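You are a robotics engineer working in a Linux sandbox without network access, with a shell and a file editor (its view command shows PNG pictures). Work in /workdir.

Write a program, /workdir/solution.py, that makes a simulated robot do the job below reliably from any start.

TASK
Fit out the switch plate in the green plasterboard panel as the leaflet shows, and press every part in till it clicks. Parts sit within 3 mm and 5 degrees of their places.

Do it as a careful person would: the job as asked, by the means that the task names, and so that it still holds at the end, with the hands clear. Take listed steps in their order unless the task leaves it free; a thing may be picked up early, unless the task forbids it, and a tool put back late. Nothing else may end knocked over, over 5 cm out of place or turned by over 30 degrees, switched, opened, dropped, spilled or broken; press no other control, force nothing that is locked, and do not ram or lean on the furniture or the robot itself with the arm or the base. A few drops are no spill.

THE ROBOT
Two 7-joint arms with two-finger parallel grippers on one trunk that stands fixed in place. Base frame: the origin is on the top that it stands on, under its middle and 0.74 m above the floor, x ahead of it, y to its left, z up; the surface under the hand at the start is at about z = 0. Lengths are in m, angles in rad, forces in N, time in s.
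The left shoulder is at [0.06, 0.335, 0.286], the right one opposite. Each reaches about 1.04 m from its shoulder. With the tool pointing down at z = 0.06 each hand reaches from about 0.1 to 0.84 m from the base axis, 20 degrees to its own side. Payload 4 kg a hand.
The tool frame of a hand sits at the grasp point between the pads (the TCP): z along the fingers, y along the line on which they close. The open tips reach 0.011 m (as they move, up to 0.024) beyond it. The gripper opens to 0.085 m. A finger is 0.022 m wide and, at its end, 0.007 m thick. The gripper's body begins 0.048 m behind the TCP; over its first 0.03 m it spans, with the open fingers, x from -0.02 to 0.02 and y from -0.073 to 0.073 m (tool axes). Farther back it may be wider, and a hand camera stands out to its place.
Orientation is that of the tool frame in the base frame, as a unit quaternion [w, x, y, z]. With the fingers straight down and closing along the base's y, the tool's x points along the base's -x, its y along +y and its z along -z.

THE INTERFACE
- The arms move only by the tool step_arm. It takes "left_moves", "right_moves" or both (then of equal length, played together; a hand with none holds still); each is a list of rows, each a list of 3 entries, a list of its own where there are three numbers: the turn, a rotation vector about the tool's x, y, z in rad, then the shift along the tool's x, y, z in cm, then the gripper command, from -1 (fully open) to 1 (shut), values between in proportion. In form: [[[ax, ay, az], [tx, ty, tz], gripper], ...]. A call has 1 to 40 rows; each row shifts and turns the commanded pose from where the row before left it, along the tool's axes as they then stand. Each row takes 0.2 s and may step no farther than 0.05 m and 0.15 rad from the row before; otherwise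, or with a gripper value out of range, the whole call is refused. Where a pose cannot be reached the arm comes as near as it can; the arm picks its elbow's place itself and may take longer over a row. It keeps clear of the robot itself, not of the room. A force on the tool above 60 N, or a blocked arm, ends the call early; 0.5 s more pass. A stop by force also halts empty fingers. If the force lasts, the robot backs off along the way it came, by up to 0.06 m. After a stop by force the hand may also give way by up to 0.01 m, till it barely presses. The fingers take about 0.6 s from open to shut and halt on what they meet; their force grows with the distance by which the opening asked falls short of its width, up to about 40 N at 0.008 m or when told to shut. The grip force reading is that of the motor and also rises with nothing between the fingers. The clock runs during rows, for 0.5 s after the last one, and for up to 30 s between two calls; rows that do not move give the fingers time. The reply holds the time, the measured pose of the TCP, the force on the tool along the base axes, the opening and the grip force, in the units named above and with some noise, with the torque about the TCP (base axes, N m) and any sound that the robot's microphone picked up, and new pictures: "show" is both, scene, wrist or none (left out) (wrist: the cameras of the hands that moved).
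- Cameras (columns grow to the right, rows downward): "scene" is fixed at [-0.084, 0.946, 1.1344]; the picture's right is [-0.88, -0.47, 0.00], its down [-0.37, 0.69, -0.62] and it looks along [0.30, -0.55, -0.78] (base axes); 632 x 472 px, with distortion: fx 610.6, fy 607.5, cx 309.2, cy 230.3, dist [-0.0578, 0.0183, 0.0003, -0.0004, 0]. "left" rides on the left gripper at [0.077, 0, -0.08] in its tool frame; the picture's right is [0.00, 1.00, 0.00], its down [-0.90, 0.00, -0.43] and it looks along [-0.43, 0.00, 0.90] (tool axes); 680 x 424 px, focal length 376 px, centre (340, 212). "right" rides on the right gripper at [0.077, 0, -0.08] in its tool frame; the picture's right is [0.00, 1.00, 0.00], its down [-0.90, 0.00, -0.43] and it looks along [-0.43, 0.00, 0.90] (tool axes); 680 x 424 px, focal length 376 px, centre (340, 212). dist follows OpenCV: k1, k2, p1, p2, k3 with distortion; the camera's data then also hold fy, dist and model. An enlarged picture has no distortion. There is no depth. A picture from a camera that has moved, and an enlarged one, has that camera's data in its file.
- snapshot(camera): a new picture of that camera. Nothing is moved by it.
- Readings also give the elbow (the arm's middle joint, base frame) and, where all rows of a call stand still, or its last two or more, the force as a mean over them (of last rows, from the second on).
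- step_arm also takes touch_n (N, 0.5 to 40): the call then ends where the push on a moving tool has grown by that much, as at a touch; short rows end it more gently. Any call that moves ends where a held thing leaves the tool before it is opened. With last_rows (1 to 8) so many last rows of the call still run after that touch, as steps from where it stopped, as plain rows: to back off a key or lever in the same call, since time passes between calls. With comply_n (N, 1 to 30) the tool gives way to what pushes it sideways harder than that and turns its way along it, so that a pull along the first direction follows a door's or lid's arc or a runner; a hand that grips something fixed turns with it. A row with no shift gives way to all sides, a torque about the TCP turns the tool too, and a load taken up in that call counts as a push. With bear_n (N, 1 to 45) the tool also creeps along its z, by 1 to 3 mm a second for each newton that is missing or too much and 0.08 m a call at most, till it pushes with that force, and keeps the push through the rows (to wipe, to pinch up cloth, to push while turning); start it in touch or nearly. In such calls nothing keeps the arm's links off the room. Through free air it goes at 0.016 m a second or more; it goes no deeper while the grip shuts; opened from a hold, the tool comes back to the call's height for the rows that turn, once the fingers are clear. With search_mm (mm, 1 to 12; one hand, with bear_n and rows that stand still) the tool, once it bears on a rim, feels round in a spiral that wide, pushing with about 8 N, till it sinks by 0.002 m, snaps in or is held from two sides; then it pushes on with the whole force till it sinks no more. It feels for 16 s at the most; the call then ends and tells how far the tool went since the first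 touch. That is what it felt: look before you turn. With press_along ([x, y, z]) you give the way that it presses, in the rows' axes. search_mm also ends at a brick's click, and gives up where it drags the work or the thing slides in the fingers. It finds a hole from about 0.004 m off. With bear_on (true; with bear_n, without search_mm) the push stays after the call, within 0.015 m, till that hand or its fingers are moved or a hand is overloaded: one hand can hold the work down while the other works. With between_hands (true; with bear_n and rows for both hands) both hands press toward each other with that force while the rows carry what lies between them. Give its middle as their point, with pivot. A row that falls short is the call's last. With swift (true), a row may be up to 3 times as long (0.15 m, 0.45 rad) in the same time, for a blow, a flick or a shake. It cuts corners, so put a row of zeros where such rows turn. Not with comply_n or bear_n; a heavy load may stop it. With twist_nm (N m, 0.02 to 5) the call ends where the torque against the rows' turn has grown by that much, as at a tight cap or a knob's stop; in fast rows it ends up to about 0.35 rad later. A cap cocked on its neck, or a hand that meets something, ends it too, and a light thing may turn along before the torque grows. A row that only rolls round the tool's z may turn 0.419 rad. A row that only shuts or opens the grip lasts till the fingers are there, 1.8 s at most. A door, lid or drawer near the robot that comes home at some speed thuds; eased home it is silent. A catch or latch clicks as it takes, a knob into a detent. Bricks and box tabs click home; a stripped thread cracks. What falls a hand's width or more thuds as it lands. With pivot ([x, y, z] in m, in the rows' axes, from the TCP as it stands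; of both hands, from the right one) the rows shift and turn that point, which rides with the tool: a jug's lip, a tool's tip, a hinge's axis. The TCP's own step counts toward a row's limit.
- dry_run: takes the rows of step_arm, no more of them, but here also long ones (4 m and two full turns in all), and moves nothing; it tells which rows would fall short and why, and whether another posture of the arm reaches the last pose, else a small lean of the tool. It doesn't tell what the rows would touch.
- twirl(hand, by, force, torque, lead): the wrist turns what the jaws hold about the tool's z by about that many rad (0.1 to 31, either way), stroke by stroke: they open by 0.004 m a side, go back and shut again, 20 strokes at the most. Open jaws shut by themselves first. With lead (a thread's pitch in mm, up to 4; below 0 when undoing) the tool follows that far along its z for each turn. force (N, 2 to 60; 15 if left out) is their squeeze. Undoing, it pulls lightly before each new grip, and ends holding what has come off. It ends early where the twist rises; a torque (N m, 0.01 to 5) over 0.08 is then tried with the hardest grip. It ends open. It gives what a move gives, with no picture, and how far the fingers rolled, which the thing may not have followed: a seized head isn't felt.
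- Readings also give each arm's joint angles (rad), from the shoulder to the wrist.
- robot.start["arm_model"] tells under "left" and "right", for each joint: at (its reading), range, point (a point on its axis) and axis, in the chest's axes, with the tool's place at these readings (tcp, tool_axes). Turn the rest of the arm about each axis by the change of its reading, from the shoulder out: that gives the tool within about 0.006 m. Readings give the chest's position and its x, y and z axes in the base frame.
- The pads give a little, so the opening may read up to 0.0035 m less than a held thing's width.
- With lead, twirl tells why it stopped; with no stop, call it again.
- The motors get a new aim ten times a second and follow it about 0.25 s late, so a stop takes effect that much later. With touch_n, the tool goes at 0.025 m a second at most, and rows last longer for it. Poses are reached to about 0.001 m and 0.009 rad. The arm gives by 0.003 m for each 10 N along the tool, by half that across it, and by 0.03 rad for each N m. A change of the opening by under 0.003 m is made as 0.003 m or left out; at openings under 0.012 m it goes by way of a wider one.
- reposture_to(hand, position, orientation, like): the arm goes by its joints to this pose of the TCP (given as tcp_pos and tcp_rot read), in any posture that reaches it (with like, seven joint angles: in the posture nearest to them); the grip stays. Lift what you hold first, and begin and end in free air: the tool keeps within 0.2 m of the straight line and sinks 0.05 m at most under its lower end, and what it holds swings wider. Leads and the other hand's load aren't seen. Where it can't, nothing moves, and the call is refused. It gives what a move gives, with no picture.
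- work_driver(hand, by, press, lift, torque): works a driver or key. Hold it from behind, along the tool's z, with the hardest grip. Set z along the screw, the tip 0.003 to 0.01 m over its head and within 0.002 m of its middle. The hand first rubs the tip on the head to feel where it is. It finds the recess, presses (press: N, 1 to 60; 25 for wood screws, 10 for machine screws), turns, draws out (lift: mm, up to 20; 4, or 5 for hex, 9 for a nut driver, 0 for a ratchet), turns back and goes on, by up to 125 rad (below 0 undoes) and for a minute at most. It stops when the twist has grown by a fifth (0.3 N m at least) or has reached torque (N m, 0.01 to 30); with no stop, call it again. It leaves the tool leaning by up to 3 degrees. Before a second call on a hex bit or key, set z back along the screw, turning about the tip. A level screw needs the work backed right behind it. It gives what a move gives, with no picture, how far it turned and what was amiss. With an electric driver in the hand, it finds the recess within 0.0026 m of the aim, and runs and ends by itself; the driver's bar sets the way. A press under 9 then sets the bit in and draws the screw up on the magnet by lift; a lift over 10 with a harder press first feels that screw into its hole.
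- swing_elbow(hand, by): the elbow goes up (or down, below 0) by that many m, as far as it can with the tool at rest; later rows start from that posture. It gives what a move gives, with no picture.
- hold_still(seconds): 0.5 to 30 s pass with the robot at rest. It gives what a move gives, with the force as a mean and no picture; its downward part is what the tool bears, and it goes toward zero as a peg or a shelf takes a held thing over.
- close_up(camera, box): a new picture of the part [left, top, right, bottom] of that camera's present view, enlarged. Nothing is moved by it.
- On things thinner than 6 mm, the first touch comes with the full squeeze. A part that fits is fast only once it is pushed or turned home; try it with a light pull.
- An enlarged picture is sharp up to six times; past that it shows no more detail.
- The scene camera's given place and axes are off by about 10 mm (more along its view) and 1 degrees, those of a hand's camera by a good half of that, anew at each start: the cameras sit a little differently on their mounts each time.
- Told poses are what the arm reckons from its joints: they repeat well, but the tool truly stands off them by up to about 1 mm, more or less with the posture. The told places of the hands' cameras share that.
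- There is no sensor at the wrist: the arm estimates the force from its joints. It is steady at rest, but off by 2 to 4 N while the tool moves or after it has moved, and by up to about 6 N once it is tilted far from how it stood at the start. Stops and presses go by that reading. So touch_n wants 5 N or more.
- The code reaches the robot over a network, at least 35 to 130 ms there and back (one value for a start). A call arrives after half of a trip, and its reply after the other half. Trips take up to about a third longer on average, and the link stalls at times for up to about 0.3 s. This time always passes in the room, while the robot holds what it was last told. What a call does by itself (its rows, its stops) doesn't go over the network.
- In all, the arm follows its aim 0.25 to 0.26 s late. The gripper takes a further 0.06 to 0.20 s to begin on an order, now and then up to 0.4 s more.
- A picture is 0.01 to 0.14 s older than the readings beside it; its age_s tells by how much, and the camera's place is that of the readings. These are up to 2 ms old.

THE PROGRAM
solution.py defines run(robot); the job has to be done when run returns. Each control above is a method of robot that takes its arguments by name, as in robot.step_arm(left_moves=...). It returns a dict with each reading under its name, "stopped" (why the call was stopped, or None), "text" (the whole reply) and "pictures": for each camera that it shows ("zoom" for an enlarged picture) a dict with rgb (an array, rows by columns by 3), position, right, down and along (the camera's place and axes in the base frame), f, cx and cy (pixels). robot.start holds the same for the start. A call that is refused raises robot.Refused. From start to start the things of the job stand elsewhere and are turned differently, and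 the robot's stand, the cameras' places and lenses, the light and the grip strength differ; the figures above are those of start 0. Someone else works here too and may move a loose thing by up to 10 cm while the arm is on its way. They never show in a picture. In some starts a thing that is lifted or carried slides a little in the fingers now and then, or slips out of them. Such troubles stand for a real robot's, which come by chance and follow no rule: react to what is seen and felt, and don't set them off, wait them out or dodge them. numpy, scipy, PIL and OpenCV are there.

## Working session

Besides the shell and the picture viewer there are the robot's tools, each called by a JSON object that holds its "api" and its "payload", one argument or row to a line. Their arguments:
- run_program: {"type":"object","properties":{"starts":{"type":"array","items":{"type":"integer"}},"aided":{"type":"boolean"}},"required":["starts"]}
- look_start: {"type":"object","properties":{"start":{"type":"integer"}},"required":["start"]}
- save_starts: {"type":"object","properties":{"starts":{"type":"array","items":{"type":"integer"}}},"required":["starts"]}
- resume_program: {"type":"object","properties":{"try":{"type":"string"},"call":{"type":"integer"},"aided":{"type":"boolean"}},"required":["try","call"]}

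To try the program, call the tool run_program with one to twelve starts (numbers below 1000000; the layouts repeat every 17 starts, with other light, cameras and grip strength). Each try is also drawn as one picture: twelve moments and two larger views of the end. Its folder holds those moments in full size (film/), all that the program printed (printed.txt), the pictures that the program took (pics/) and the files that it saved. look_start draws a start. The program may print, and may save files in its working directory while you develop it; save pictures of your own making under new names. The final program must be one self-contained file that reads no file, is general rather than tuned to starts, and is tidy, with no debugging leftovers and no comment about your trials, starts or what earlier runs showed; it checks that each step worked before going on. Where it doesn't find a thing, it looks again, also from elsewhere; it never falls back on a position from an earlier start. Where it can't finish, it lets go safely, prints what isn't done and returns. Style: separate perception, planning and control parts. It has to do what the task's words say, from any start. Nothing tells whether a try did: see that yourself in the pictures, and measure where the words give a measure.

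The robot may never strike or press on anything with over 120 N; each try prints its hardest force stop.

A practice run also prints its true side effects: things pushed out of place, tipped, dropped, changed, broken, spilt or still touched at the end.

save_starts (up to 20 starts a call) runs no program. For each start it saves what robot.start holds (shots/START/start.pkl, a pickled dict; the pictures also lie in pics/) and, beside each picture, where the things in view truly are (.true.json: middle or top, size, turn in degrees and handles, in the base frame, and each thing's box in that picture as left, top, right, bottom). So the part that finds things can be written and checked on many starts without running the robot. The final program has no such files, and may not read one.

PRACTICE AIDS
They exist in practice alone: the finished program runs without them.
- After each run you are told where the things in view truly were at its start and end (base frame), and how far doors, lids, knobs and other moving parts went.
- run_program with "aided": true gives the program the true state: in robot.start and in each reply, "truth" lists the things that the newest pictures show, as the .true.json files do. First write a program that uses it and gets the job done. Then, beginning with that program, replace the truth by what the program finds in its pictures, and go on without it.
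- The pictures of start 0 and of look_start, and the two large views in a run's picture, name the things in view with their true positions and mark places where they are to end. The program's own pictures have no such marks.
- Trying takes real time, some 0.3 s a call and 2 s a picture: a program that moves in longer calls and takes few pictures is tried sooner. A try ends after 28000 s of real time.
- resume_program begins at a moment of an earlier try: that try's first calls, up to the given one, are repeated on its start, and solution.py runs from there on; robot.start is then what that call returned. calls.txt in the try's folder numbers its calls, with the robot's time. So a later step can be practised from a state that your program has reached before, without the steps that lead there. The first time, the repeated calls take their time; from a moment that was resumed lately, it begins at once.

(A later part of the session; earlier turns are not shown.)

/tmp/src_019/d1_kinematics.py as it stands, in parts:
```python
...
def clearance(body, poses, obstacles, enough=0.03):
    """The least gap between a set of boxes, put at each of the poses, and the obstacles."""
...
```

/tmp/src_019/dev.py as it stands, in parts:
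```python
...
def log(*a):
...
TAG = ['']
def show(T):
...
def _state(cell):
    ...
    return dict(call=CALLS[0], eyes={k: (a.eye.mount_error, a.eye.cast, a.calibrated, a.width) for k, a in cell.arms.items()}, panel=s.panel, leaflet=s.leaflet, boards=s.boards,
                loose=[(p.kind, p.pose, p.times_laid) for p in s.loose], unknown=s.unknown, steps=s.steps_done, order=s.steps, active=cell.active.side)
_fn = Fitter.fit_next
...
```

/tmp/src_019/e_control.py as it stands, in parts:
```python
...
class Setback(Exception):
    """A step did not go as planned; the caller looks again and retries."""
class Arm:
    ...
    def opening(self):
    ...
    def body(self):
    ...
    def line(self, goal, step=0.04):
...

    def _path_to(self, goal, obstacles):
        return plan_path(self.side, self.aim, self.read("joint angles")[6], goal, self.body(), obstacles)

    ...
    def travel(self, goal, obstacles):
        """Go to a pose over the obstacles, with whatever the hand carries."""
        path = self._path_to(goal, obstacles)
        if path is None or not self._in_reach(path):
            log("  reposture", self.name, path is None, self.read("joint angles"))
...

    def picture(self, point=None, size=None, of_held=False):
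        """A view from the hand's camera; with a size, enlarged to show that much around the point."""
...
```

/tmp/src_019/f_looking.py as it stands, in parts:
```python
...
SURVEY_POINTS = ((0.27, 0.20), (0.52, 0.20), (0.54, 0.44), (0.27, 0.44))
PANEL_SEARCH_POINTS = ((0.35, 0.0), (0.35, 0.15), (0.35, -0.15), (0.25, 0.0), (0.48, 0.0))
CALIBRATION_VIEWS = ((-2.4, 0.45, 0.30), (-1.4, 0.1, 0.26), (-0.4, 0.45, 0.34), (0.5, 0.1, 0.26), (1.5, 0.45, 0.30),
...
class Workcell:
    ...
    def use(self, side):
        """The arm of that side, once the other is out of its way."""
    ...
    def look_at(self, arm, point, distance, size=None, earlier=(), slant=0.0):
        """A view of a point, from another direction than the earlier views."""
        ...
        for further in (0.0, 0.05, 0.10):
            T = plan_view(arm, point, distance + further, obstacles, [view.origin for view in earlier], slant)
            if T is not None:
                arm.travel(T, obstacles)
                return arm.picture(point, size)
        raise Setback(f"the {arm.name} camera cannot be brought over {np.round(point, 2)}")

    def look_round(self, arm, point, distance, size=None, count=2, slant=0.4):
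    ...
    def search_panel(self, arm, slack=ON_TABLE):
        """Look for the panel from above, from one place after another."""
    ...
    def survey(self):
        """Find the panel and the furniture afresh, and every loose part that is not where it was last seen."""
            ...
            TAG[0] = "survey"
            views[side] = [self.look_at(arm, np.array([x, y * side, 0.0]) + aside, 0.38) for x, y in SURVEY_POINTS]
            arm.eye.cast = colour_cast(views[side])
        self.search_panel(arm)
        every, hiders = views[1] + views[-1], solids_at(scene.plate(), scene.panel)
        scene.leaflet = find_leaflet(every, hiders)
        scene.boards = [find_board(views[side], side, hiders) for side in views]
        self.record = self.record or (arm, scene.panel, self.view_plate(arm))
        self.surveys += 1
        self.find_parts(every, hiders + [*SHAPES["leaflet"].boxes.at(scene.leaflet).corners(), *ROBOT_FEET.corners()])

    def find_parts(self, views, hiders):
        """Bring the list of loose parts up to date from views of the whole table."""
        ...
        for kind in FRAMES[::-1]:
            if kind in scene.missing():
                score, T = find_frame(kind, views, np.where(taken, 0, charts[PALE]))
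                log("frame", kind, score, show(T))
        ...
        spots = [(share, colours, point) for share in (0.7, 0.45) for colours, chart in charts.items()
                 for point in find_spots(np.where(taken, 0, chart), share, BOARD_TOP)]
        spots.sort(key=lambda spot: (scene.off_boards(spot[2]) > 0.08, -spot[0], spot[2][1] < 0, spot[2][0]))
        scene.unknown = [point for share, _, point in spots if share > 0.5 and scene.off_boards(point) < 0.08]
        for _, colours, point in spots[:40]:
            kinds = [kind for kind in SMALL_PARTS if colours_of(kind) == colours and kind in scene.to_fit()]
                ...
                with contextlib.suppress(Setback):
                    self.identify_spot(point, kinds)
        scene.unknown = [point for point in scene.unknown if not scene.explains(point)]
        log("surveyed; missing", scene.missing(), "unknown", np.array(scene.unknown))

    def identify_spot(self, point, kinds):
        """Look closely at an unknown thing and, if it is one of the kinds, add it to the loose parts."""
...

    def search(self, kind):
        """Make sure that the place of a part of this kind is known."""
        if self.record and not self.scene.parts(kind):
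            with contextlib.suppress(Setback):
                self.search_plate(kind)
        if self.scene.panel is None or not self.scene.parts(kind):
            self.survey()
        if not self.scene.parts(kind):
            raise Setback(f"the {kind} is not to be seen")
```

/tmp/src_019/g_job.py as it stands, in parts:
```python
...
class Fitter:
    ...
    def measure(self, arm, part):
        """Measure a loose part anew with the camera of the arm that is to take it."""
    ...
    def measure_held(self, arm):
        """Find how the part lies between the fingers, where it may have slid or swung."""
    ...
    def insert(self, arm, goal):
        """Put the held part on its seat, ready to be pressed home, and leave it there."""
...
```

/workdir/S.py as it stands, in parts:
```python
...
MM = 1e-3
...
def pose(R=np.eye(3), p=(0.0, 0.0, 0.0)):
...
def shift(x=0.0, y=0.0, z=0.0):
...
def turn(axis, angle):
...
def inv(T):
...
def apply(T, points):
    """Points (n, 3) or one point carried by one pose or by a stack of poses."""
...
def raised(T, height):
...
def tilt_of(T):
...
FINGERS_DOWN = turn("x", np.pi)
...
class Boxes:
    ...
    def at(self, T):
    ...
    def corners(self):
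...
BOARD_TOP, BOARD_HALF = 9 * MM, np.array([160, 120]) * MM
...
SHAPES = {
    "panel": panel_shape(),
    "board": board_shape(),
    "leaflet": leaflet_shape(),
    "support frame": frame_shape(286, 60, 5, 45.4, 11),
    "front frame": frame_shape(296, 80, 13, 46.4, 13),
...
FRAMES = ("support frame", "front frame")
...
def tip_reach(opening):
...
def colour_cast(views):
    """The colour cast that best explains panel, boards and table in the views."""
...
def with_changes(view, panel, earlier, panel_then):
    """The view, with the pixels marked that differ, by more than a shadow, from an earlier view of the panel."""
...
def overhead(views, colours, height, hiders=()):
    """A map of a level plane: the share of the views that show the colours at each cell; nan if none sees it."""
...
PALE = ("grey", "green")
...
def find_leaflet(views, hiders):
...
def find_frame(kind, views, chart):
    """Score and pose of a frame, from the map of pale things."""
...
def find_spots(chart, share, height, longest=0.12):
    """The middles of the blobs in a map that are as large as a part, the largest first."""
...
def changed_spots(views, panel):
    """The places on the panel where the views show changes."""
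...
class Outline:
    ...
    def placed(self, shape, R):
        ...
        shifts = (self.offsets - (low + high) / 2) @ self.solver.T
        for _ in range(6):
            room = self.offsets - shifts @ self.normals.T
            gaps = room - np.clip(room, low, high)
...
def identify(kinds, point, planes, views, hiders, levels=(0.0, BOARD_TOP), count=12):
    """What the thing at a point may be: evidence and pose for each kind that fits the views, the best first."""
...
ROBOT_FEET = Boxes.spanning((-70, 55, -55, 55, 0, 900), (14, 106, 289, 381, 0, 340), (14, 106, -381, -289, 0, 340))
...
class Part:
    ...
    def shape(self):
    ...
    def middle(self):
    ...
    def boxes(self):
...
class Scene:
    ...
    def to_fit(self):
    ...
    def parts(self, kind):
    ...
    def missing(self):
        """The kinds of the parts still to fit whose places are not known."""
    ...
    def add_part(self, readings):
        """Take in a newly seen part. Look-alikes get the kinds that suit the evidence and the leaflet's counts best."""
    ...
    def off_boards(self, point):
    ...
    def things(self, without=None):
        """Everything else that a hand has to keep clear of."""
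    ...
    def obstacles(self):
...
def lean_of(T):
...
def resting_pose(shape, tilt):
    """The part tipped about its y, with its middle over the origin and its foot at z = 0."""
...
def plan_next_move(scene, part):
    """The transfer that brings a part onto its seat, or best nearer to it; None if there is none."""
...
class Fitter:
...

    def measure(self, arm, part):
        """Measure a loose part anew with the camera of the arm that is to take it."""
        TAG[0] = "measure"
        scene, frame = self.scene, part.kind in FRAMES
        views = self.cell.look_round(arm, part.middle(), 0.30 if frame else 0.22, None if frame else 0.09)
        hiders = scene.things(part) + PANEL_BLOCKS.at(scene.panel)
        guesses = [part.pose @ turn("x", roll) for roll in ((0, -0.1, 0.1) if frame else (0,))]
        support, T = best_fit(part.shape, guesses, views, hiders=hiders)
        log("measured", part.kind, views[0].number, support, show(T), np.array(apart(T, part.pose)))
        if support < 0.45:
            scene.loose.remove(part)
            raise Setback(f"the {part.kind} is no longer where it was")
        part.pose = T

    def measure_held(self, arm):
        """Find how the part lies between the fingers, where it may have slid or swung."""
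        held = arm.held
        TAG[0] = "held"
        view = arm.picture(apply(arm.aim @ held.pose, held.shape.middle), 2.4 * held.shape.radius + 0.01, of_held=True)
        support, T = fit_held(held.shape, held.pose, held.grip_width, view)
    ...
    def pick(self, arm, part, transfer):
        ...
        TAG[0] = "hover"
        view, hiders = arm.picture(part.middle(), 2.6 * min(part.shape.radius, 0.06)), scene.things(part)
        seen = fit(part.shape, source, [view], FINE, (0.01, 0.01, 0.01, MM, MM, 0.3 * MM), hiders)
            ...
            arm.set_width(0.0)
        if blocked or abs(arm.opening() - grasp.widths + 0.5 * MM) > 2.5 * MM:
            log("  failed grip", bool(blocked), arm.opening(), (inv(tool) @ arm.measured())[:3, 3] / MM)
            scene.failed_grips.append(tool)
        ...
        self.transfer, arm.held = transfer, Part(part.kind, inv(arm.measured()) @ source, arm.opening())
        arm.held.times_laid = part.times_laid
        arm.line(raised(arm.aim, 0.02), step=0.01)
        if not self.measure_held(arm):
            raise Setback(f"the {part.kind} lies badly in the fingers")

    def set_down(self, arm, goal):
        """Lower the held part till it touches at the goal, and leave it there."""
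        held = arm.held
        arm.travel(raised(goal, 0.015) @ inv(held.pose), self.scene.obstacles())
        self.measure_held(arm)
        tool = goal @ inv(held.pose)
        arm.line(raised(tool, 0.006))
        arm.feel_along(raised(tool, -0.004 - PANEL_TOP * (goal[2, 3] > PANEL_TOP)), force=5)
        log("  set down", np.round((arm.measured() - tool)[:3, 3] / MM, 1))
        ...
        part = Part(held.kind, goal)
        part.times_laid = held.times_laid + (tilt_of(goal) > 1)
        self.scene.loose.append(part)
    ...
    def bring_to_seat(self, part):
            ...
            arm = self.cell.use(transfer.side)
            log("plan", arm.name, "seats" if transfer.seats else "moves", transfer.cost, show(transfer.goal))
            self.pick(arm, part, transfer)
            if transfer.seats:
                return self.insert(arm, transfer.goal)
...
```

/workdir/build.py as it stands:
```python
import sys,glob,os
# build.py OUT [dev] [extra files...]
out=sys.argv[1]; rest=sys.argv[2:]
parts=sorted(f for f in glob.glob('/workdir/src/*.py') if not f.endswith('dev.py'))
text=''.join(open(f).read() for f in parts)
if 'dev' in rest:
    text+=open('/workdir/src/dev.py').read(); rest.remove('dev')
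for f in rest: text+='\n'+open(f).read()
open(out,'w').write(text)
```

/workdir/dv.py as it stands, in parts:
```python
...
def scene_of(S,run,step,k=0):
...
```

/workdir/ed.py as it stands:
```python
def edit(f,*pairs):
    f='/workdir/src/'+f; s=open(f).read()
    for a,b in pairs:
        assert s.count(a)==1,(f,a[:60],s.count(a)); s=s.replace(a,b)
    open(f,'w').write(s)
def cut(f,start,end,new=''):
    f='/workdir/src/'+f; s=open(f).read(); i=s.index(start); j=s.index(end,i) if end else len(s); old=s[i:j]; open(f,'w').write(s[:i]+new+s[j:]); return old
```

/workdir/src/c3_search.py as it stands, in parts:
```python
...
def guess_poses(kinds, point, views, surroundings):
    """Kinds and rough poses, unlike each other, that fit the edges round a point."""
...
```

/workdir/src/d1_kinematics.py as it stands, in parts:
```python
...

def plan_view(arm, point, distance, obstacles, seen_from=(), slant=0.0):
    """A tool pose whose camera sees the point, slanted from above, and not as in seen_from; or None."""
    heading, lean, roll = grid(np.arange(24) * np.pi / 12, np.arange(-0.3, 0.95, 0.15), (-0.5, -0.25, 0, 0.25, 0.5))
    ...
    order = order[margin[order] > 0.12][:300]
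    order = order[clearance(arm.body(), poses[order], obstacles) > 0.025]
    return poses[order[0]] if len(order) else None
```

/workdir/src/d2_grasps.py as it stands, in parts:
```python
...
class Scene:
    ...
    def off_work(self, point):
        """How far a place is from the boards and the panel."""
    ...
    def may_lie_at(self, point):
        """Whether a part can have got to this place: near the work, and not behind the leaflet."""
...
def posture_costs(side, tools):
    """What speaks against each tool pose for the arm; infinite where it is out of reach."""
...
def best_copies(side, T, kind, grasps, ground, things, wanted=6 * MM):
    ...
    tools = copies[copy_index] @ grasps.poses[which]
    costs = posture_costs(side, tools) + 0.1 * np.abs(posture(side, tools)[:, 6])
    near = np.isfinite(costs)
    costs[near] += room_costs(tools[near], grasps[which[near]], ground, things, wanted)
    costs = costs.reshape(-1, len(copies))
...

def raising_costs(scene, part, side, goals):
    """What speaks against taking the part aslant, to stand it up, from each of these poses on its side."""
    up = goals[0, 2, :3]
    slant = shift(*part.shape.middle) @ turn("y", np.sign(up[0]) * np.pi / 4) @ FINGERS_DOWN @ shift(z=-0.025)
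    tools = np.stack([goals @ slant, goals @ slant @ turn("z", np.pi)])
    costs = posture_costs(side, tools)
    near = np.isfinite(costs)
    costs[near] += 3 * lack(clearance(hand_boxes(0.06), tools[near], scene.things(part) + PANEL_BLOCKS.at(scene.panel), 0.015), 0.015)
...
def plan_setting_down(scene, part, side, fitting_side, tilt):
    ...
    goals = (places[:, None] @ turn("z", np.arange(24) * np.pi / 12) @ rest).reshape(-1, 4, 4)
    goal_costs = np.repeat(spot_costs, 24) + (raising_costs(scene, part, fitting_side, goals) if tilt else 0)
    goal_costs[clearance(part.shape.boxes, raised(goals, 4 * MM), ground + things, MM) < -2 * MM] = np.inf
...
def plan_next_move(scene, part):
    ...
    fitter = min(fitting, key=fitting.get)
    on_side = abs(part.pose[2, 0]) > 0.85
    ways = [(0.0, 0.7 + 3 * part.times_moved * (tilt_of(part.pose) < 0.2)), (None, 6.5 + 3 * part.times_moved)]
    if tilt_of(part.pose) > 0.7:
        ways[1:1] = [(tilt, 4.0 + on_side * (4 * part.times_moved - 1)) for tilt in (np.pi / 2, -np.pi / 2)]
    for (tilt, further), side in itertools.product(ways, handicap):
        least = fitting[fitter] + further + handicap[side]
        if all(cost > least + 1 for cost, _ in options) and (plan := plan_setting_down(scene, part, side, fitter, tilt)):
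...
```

```bash
cd /workdir && python3 - <<'E'
from ed import *
edit('d1_kinematics.py',('def plan_view(arm,','def plan_views(arm,'),
 ('"""A tool pose whose camera sees the point, slanted from above, and not as in seen_from; or None."""','"""Tool poses whose camera sees the point, slanted from above, and not as in seen_from; the best first."""'),
 ('''    order = order[clearance(arm.body(), poses[order], obstacles) > 0.025]
    return poses[order[0]] if len(order) else None''','''    return poses[order[clearance(arm.body(), poses[order], obstacles) > 0.025]]'''))
edit('e_control.py',('def _path_to(','def path_to('),('''        path = self._path_to(goal, obstacles)
        if path is None or''','''        path = self.path_to(goal, obstacles)
        if path is None or'''),('''            path = self._path_to(goal, obstacles)''','''            path = self.path_to(goal, obstacles)'''))
edit('f_looking.py',('''            T = plan_view(arm, point, distance + further, obstacles, [view.origin for view in earlier], slant)
            if T is not None:
                arm.travel(T, obstacles)
''','''            poses = plan_views(arm, point, distance + further, obstacles, [view.origin for view in earlier], slant)
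            if len(poses):
                arm.travel(next((T for T in poses[:40:4] if arm.path_to(T, obstacles) is not None), poses[0]), obstacles)
'''),
('''            views[side] = [self.look_at(arm, np.array([x, y * side, 0.0]) + aside, 0.38) for x, y in SURVEY_POINTS]
            arm.eye.cast = colour_cast(views[side])
''','''            points = SURVEY_POINTS + FURTHER_POINTS * (self.surveys > 0)
            views[side] = [self.look_at(arm, np.array([x, y * side, 0.0]) + aside, 0.38) for x, y in points]
            if not self.surveys:
                arm.eye.cast = colour_cast(views[side])
'''),
('PANEL_SEARCH_POINTS = ','FURTHER_POINTS = ((0.19, 0.05),)\nPANEL_SEARCH_POINTS = '),
('''        self.find_parts(every, hiders + [*SHAPES["leaflet"].boxes.at(scene.leaflet).corners(), *ROBOT_FEET.corners()])''',
 '''        self.find_parts(every, hiders + [SHAPES["leaflet"].boxes.at(scene.leaflet).corners()[0], *ROBOT_FEET.corners()])'''),
('''        scene.leaflet = find_leaflet(every, hiders)
''','''        scene.leaflet = find_leaflet(every, hiders)
        log("leaflet", show(scene.leaflet))
'''),
('score, T = find_frame(kind, views, np.where(taken, 0, charts[PALE]))','score, T = find_frame(kind, views, PALE, {BOARD_TOP: np.where(taken, 0, charts[PALE])})'),
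('''                 for point in find_spots(np.where(taken, 0, chart), share, BOARD_TOP)]
        spots.sort(key=lambda spot: (scene.off_boards(spot[2]) > 0.08, -spot[0], spot[2][1] < 0, spot[2][0]))
        scene.unknown = [point for share, _, point in spots if share > 0.5 and scene.off_boards(point) < 0.08]
''','''                 for point in find_spots(np.where(taken, 0, chart), share, 0.018) if scene.may_lie_at(point)]
        spots.sort(key=lambda spot: (scene.off_work(spot[2]) > 0.08, -spot[0], spot[2][1] < 0, spot[2][0]))
        scene.unknown = [point for share, _, point in spots if share > 0.5 and scene.off_work(point) < 0.08]
'''),
('''                    self.identify_spot(point, kinds)
''','''                    self.identify_spot(self.use(1 if point[1] > 0 else -1), point, kinds, 2 + (self.surveys > 1))
'''))
cut('f_looking.py','    def identify_spot','    def search(self','''    def identify_spot(self, arm, point, kinds, count):
        """Look at an unknown thing from so many sides and, if it is one of the kinds, add it to the loose parts."""
        TAG[0] = "spot"
        views, surroundings = self.look_round(arm, point, 0.23, 0.12, count), self.scene.surroundings()
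        readings = identify(guess_poses(kinds, point, views, surroundings), views, surroundings)
        log("spot", point, views[0].number, [(kind, round(score), show(T)) for kind, (score, T) in readings.items()][:1], [(kind, round(score)) for kind, (score, T) in readings.items()][1:2])
        if readings:
            self.scene.add_part(readings)

    def search_plate(self, kind):
        """Look for a part on the panel, by what has changed there since the last step was done."""
        scene = self.scene
        recorder, panel_then, earlier = self.record
        arm = self.use(recorder.side)
        self.search_panel(arm)
        TAG[0] = "changes"
        views = []
        for view in earlier:
            arm.travel(scene.panel @ inv(panel_then) @ view.tool, scene.obstacles())
            views.append(with_changes(arm.picture(), scene.panel, view, panel_then))
        if kind in FRAMES:
            charts = {height: overhead(views, ("changed",), height) for height in (0.02, 0.04, 0.06, 0.08)}
            score, T = find_frame(kind, views, ("changed",), charts, rolls=(0.0, -0.7, 0.7))
            log("frame on plate", views[0].number, score, show(T))
            if score > 0.45:
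                scene.loose.append(Part(kind, T))
            return
        for point in changed_spots(views, scene.panel):
            if not scene.parts(kind):
                self.identify_spot(arm, point, [kind], 3)

''')
edit('f_looking.py',('''        if self.record and not self.scene.parts(kind):
            with contextlib.suppress(Setback):
                self.search_plate(kind)
        if self.scene.panel is None or not self.scene.parts(kind):
            self.survey()
''','''        if self.record and kind in self.scene.missing():
            with contextlib.suppress(Setback):
                self.search_plate(kind)
        if self.scene.panel is None or kind in self.scene.missing():
            self.survey()
'''),('''            if not scene.parts(kind):
                self.identify_spot(arm''','''            if kind in scene.missing():
                self.identify_spot(arm'''))
cut('g_job.py','    def measure(self','    def measure_held','''    def measure(self, arm, part):
        """Measure a loose part anew with the camera of the arm that is to take it."""
        TAG[0] = "measure"
        kind, surroundings = part.kind, self.scene.surroundings(part)
        if kind in FRAMES:
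            views = self.cell.look_round(arm, part.middle(), 0.30)
            guesses = [(kind, part.pose @ turn("x", roll)) for roll in (-0.1, 0.1)]
        else:
            views = self.cell.look_round(arm, part.middle(), 0.22, 0.10)
            guesses = guess_poses([kind], part.middle(), views, surroundings)
        readings = identify([(kind, part.pose), *guesses], views, surroundings)
        if not readings:
            log("not measured", kind, views[0].number)
            self.scene.loose.remove(part)
            raise Setback(f"the {kind} is no longer where it was")
        log("measured", kind, views[0].number, round(readings[kind][0]), show(readings[kind][1]), round(np.linalg.norm(apply(readings[kind][1], part.shape.middle) - part.middle()) / MM, 1))
        part.pose = readings[kind][1]

''')
edit('g_job.py',
('''        if blocked or abs(arm.opening() - grasp.widths + 0.5 * MM) > 2.5 * MM:
''','''        rough = transfer.purpose == "free"
        if blocked or (arm.opening() < 6 * MM if rough else abs(arm.opening() - grasp.widths + 0.5 * MM) > 2.5 * MM):
'''),
('arm.held.times_laid = part.times_laid','arm.held.times_moved = part.times_moved'),
('''        if not self.measure_held(arm):
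            raise Setback(f"the {part.kind} lies badly in the fingers")

    def set_down''','''        if not rough and not self.measure_held(arm):
            raise Setback(f"the {part.kind} lies badly in the fingers")

    def set_down'''),
('''        arm.travel(raised(goal, 0.015) @ inv(held.pose), self.scene.obstacles())
        self.measure_held(arm)
        tool = goal @ inv(held.pose)
        arm.line(raised(tool, 0.006))
''','''        arm.travel(raised(goal, 0.02) @ inv(held.pose), self.scene.obstacles())
        seen = self.transfer.purpose != "free" and self.measure_held(arm)
        tool = goal @ inv(held.pose)
        arm.line(raised(tool, 0.006 if seen else 0.02))
'''),
('part.times_laid = held.times_laid + (tilt_of(goal) > 1)','part.times_moved = held.times_moved + 1'),
('view, hiders = arm.picture(part.middle(), 2.6 * min(part.shape.radius, 0.06)), scene.things(part)','view, hiders = arm.picture(part.middle(), 2.6 * min(part.shape.radius, 0.06)), scene.surroundings(part).hiders'),
('''            log("plan", arm.name, "seats" if transfer.seats else "moves",''','''            log("plan", arm.name, transfer.purpose,'''),
('            if transfer.seats:','            if transfer.purpose == "seat":'),
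('for _ in range(6):\n            on_panel','for _ in range(7):\n            on_panel'))
edit('dev.py',('p.times_laid','p.times_moved'))
E
python3 build.py S.py dev && python3 lint.py S.py | grep -v "unused local"
cat > /tmp/t15.py <<'E'
import sys; sys.path.insert(0,'/workdir')
import S; from S import *; from dv import *
from multiprocessing import Pool
def chain(sc,p):
    txt=''
    for it in range(7):
        t=time.time(); f=plan_next_move(sc,p)
        if f is None: return txt+' NONE'
        bite=-(apply(inv(f.grasp.poses),p.shape.points)[:,2].min()-tip_reach(f.grasp.widths))/MM
        txt+=f" {'RL'[f.side>0]}{f.purpose[0] if f.purpose!='turn' else 'u' if tilt_of(f.goal)<.1 else 'd'}{f.cost:.1f}({np.degrees(lean_of(f.source@f.grasp.poses)):.0f},{np.degrees(lean_of(f.goal@f.grasp.poses)):.0f},w{f.grasp.widths/MM:.0f})"
        if f.purpose=='seat': return txt
        p.pose=f.goal; p.times_moved+=1
    return txt+' LOOP'
def one(a):
    run,step,name,R=a; sc=scene_of(S,run,step); kind=sc.to_fit()[0]; p=sc.parts(kind)[0]; t=time.time()
    p.pose=shift(*p.middle()[:2],BOARD_TOP)@turn('z',0.5)@resting_pose(p.shape,R)
    return f'{kind} {name}:'+chain(sc,p)+f'  t{time.time()-t:.0f}'
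if __name__=='__main__':
    jobs=[('019_start65',step,name,R) for step in (1,2,4,6,7,9,11,13,14) for name,R in (('side',turn('y',np.pi/2)),('end',turn('x',np.pi/2)),('down',turn('x',np.pi)))]
    for o in Pool(2).imap(one,jobs): print(o)
    for run,step,kind,point,ns in (('019_start54',4,'aerial module',[0.3836,-0.0814,0.07],(240,241,242)),('019_start57',10,'square-hole cover',[0.4149,0.0754,0.07],(221,222,223)),('019_start61',5,'data module',[0.3934,0.0156,0.02],(161,162,163))):
        sc=scene_of(S,run,step); sc.loose=[p for p in sc.loose if p.kind!=kind]; vs=V(S,run,*ns); t=time.time(); su=sc.surroundings()
        r=identify(guess_poses([kind],np.array(point),vs,su),vs,su); sc.add_part(r); print(run,round(time.time()-t),[(k,round(e),show(T)) for k,(e,T) in r.items()],chain(sc,sc.parts(kind)[0]))
E
export OMP_NUM_THREADS=1 OPENBLAS_NUM_THREADS=1; time python3 /tmp/t15.py
```

```text
unused globals ['os']
unused methods/attrs []
unknown attrs ['STEP', 'PLAY', 'HALF', 'DIRECTIONS']
long lines 15
socket side: Ld2.2(0,0,w45) Lu2.8(40,50,w45) Ls1.3(0,0,w45)  t4
socket end: Lf1.0(0,0,w45) Lu3.2(30,60,w45) Ls1.4(0,0,w45)  t4
socket down: Lf1.1(0,0,w42) Ld3.6(40,50,w45) Lu2.8(50,40,w45) Ls1.3(0,0,w45)  t5
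switch side: Ld1.3(0,0,w45) Lu2.5(40,50,w45) Ls1.3(0,0,w22)  t3
switch end: Lf0.1(0,0,w42) Lu2.5(30,60,w22) Ls1.4(0,0,w45)  t3
switch down: Lf0.1(0,0,w45) Ld4.0(30,60,w40) Lu2.7(50,40,w45) Ls1.3(0,0,w22)  t5
aerial module side: Ld2.9(20,20,w45) Lu2.4(40,50,w45) Ls1.3(0,0,w22)  t3
aerial module end: Lu3.0(30,60,w22) Ls1.4(0,0,w22)  t1
aerial module down: Lf1.6(23,23,w45) Ld3.6(40,50,w40) Lu2.4(40,50,w45) Ls1.3(0,0,w22)  t5
dimmer side: Lu2.5(40,50,w45) Ls3.0(0,0,w45)  t1
dimmer end: Lu3.8(50,40,w45) Ls3.2(0,0,w45)  t1
dimmer down: Ld3.3(40,50,w45) Lu2.6(50,40,w45) Ls3.0(0,0,w45)  t2
rocker side: Rd2.4(20,20,w45) Lu5.1(30,60,w45) Ls2.0(0,0,w45)  t3
rocker end: Ru4.8(40,50,w22) Rs1.8(0,0,w45)  t2
rocker down: Rf3.1(23,23,w48) Ld6.4(60,30,w45) Lu4.4(40,50,w45) Ls2.0(0,0,w45)  t5
round-hole cover side: Rd2.6(10,10,w45) Ru5.7(50,40,w45) Rs1.6(0,0,w45)  t4
round-hole cover end: Rf0.3(0,0,w24) Rf0.2(0,0,w24) Rf0.2(0,0,w24) Rf0.2(0,0,w24) Rf0.2(0,0,w24) Rf0.2(0,0,w24) Rf0.2(0,0,w24) LOOP  t14
round-hole cover down: Rf2.0(0,0,w24) Rf1.8(0,0,w24) Ld7.6(50,40,w45) Ru5.4(40,50,w45) Ls2.4(0,0,w45)  t8
dimmer cover side: Rd1.5(10,10,w45) Ru4.3(30,60,w45) Rs1.6(0,0,w45)  t5
dimmer cover end: Ru4.2(30,60,w45) Rs1.6(0,0,w45)  t3
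dimmer cover down: Rf2.8(23,23,w66) Rd6.8(30,60,w45) Ru4.4(40,50,w45) Rs1.7(0,0,w45)  t9
dust stopper side: Ru3.5(30,60,w16) Rs1.7(0,0,w16)  t8
dust stopper end: Ru3.4(40,50,w16) Rs1.7(0,0,w16)  t7
dust stopper down: Rf0.2(0,0,w39) Rd3.4(40,50,w37) Ru3.2(40,50,w16) Rs1.7(0,0,w16)  t20
knob side: Rd1.9(10,10,w30) Ru3.7(30,60,w30) Rs1.3(0,0,w30)  t9
knob end: Ru3.4(40,50,w30) Rs1.3(0,0,w30)  t6
knob down: Rf1.1(0,0,w33) Rd4.3(30,60,w30) Ru3.4(40,50,w30) Rs1.3(0,0,w30)  t16
019_start54 5 [('aerial module', 156, 'p[389.6 -81.4  62.2] yaw 86.9 z[52.4 -1.9]+0.40')]  Ru3.9(7,60,w22) Ls1.4(0,0,w22)
019_start57 4 [('square-hole cover', 171, 'p[413.6  69.4  70.9] yaw 44.5 z[-0.9  7.2]-0.99')]  Lf1.9(15,0,w24) Rf1.0(0,0,w51) Ld6.4(56,30,w45) Ru4.6(40,50,w45) Rs1.9(0,0,w45)
019_start61 5 [('data module', 151, 'p[386.6  16.6  21.9] yaw -22.4 z[-21.8 -52.7]+0.09')]  Lf0.4(0,0,w45) Lu3.3(35,50,w22) Ls1.5(0,0,w45)
real	1m56.060s
user	2m52.738s
sys	0m13.116s
```

```bash
cd /workdir && python3 - <<'E'
from ed import *
cut('d2_grasps.py','def raising_costs','    costs = posture_costs(side, tools)\n    near = np.isfinite(costs)\n    costs[near] += 3','''def raising_costs(scene, part, side, goals):
    """What speaks against taking the part aslant, to turn it up, from each of these poses."""
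    toward = goals[:, :3, 0 if goals[0, 2, 2] < -0.7 else 2]
    heading = turn("z", np.arctan2(toward[:, 1], toward[:, 0]))
    slant = pose(p=apply(goals, part.shape.middle)) @ heading @ turn("y", np.pi / 4) @ FINGERS_DOWN @ shift(z=-0.025)
    tools = np.stack([slant, slant @ turn("z", np.pi)])
''')
edit('d2_grasps.py',('(raising_costs(scene, part, fitting_side, goals) if tilt else 0)','(raising_costs(scene, part, fitting_side, goals) if tilt_of(rest) > 0.7 else 0)'),
('''    on_side = abs(part.pose[2, 0]) > 0.85
    ways = [(0.0, 0.7 + 3 * part.times_moved * (tilt_of(part.pose) < 0.2)), (None, 6.5 + 3 * part.times_moved)]
    if tilt_of(part.pose) > 0.7:
        ways[1:1] = [(tilt, 4.0 + on_side * (4 * part.times_moved - 1)) for tilt in (np.pi / 2, -np.pi / 2)]
    for (tilt, further), side in itertools.product(ways, handicap):
''','''    upright, on_side = tilt_of(part.pose) < 0.7, abs(part.pose[2, 0]) > 0.85
    raising = (4.0 if np.ptp(part.shape.corners[:, 2]) > 0.03 else 6.0) + on_side * (4 * part.times_moved - 1)
    ways = [(0.0, 0.7 + 3 * part.times_moved * upright), *[(np.pi / 2, raising), (-np.pi / 2, raising)] * (not upright), (None, 14.0)]
    for (tilt, further), side in itertools.product(ways, handicap):
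'''))
E
python3 build.py S.py dev; export OMP_NUM_THREADS=1 OPENBLAS_NUM_THREADS=1; time python3 /tmp/t15.py | cut -c1-200
```

```text
socket side: Ld2.2(0,0,w45) Lu2.8(40,50,w45) Ls1.3(0,0,w45)  t4
socket end: Lf1.8(0,0,w45) Lu3.0(50,40,w45) Ls1.4(0,0,w45)  t4
socket down: Ld5.6(40,50,w40) Lu2.9(40,50,w45) Ls1.3(0,0,w45)  t3
switch side: Ld1.3(0,0,w45) Lu2.5(40,50,w45) Ls1.3(0,0,w22)  t3
switch end: Lf0.9(0,0,w42) Lu2.5(50,40,w22) Ls1.4(0,0,w45)  t3
switch down: Ld4.7(30,60,w40) Lu2.7(50,40,w45) Ls1.3(0,0,w22)  t3
aerial module side: Ld2.9(20,20,w45) Lu2.4(40,50,w45) Ls1.3(0,0,w22)  t3
aerial module end: Lu3.0(30,60,w22) Ls1.4(0,0,w22)  t2
aerial module down: Ld4.1(40,50,w40) Lu2.7(50,40,w45) Ls1.3(0,0,w22)  t3
dimmer side: Lu2.5(40,50,w45) Ls3.0(0,0,w45)  t1
dimmer end: Lu3.8(50,40,w45) Ls3.2(0,0,w45)  t1
dimmer down: Ld3.3(40,50,w45) Lu2.6(50,40,w45) Ls3.0(0,0,w45)  t2
rocker side: Ru5.5(30,60,w45) Rs1.9(0,0,w45)  t2
rocker end: Ru4.8(40,50,w22) Rs1.8(0,0,w45)  t2
rocker down: Rd6.3(30,60,w45) Ru5.1(50,40,w45) Rs1.9(0,0,w45)  t3
round-hole cover side: Rd2.6(10,10,w45) Ru5.7(50,40,w45) Rs1.6(0,0,w45)  t4
round-hole cover end: Rf1.1(0,0,w24) Ru4.9(50,40,w22) Rs1.7(0,0,w45)  t4
round-hole cover down: Ld7.6(50,40,w45) Ru5.4(40,50,w45) Ls2.4(0,0,w45)  t4
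dimmer cover side: Ru4.2(30,60,w45) Rs1.6(0,0,w45)  t4
dimmer cover end: Ru4.2(30,60,w45) Rs1.6(0,0,w45)  t3
dimmer cover down: Rd6.3(30,60,w45) Ru4.4(40,50,w45) Rs1.7(0,0,w45)  t5
dust stopper side: Ru3.5(30,60,w16) Rs1.7(0,0,w16)  t7
dust stopper end: Ru3.4(40,50,w16) Rs1.7(0,0,w16)  t7
dust stopper down: Rd3.6(40,50,w37) Ru3.2(40,50,w16) Rs1.7(0,0,w16)  t12
knob side: Rd1.9(10,10,w30) Ru3.7(30,60,w30) Rs1.3(0,0,w30)  t9
knob end: Ru3.4(40,50,w30) Rs1.3(0,0,w30)  t6
knob down: Rd4.3(50,40,w30) Ru3.8(30,60,w30) Rs1.3(0,0,w30)  t9
019_start54 6 [('aerial module', 156, 'p[389.6 -81.4  62.2] yaw 86.9 z[52.4 -1.9]+0.40')]  Ru3.9(7,60,w22) Ls1.4(0,0,w22)
019_start57 4 [('square-hole cover', 171, 'p[413.6  69.4  70.9] yaw 44.5 z[-0.9  7.2]-0.99')]  Ld7.2(36,50,w45) Ru5.0(30,60,w45) Rs1.9(0,0,w45)
019_start61 6 [('data module', 151, 'p[386.6  16.6  21.9] yaw -22.4 z[-21.8 -52.7]+0.09')]  Lf1.2(0,0,w45) Lu2.1(45,40,w22) Ls1.5(0,0,w45)
real	1m26.837s
user	2m10.558s
sys	0m10.601s
```

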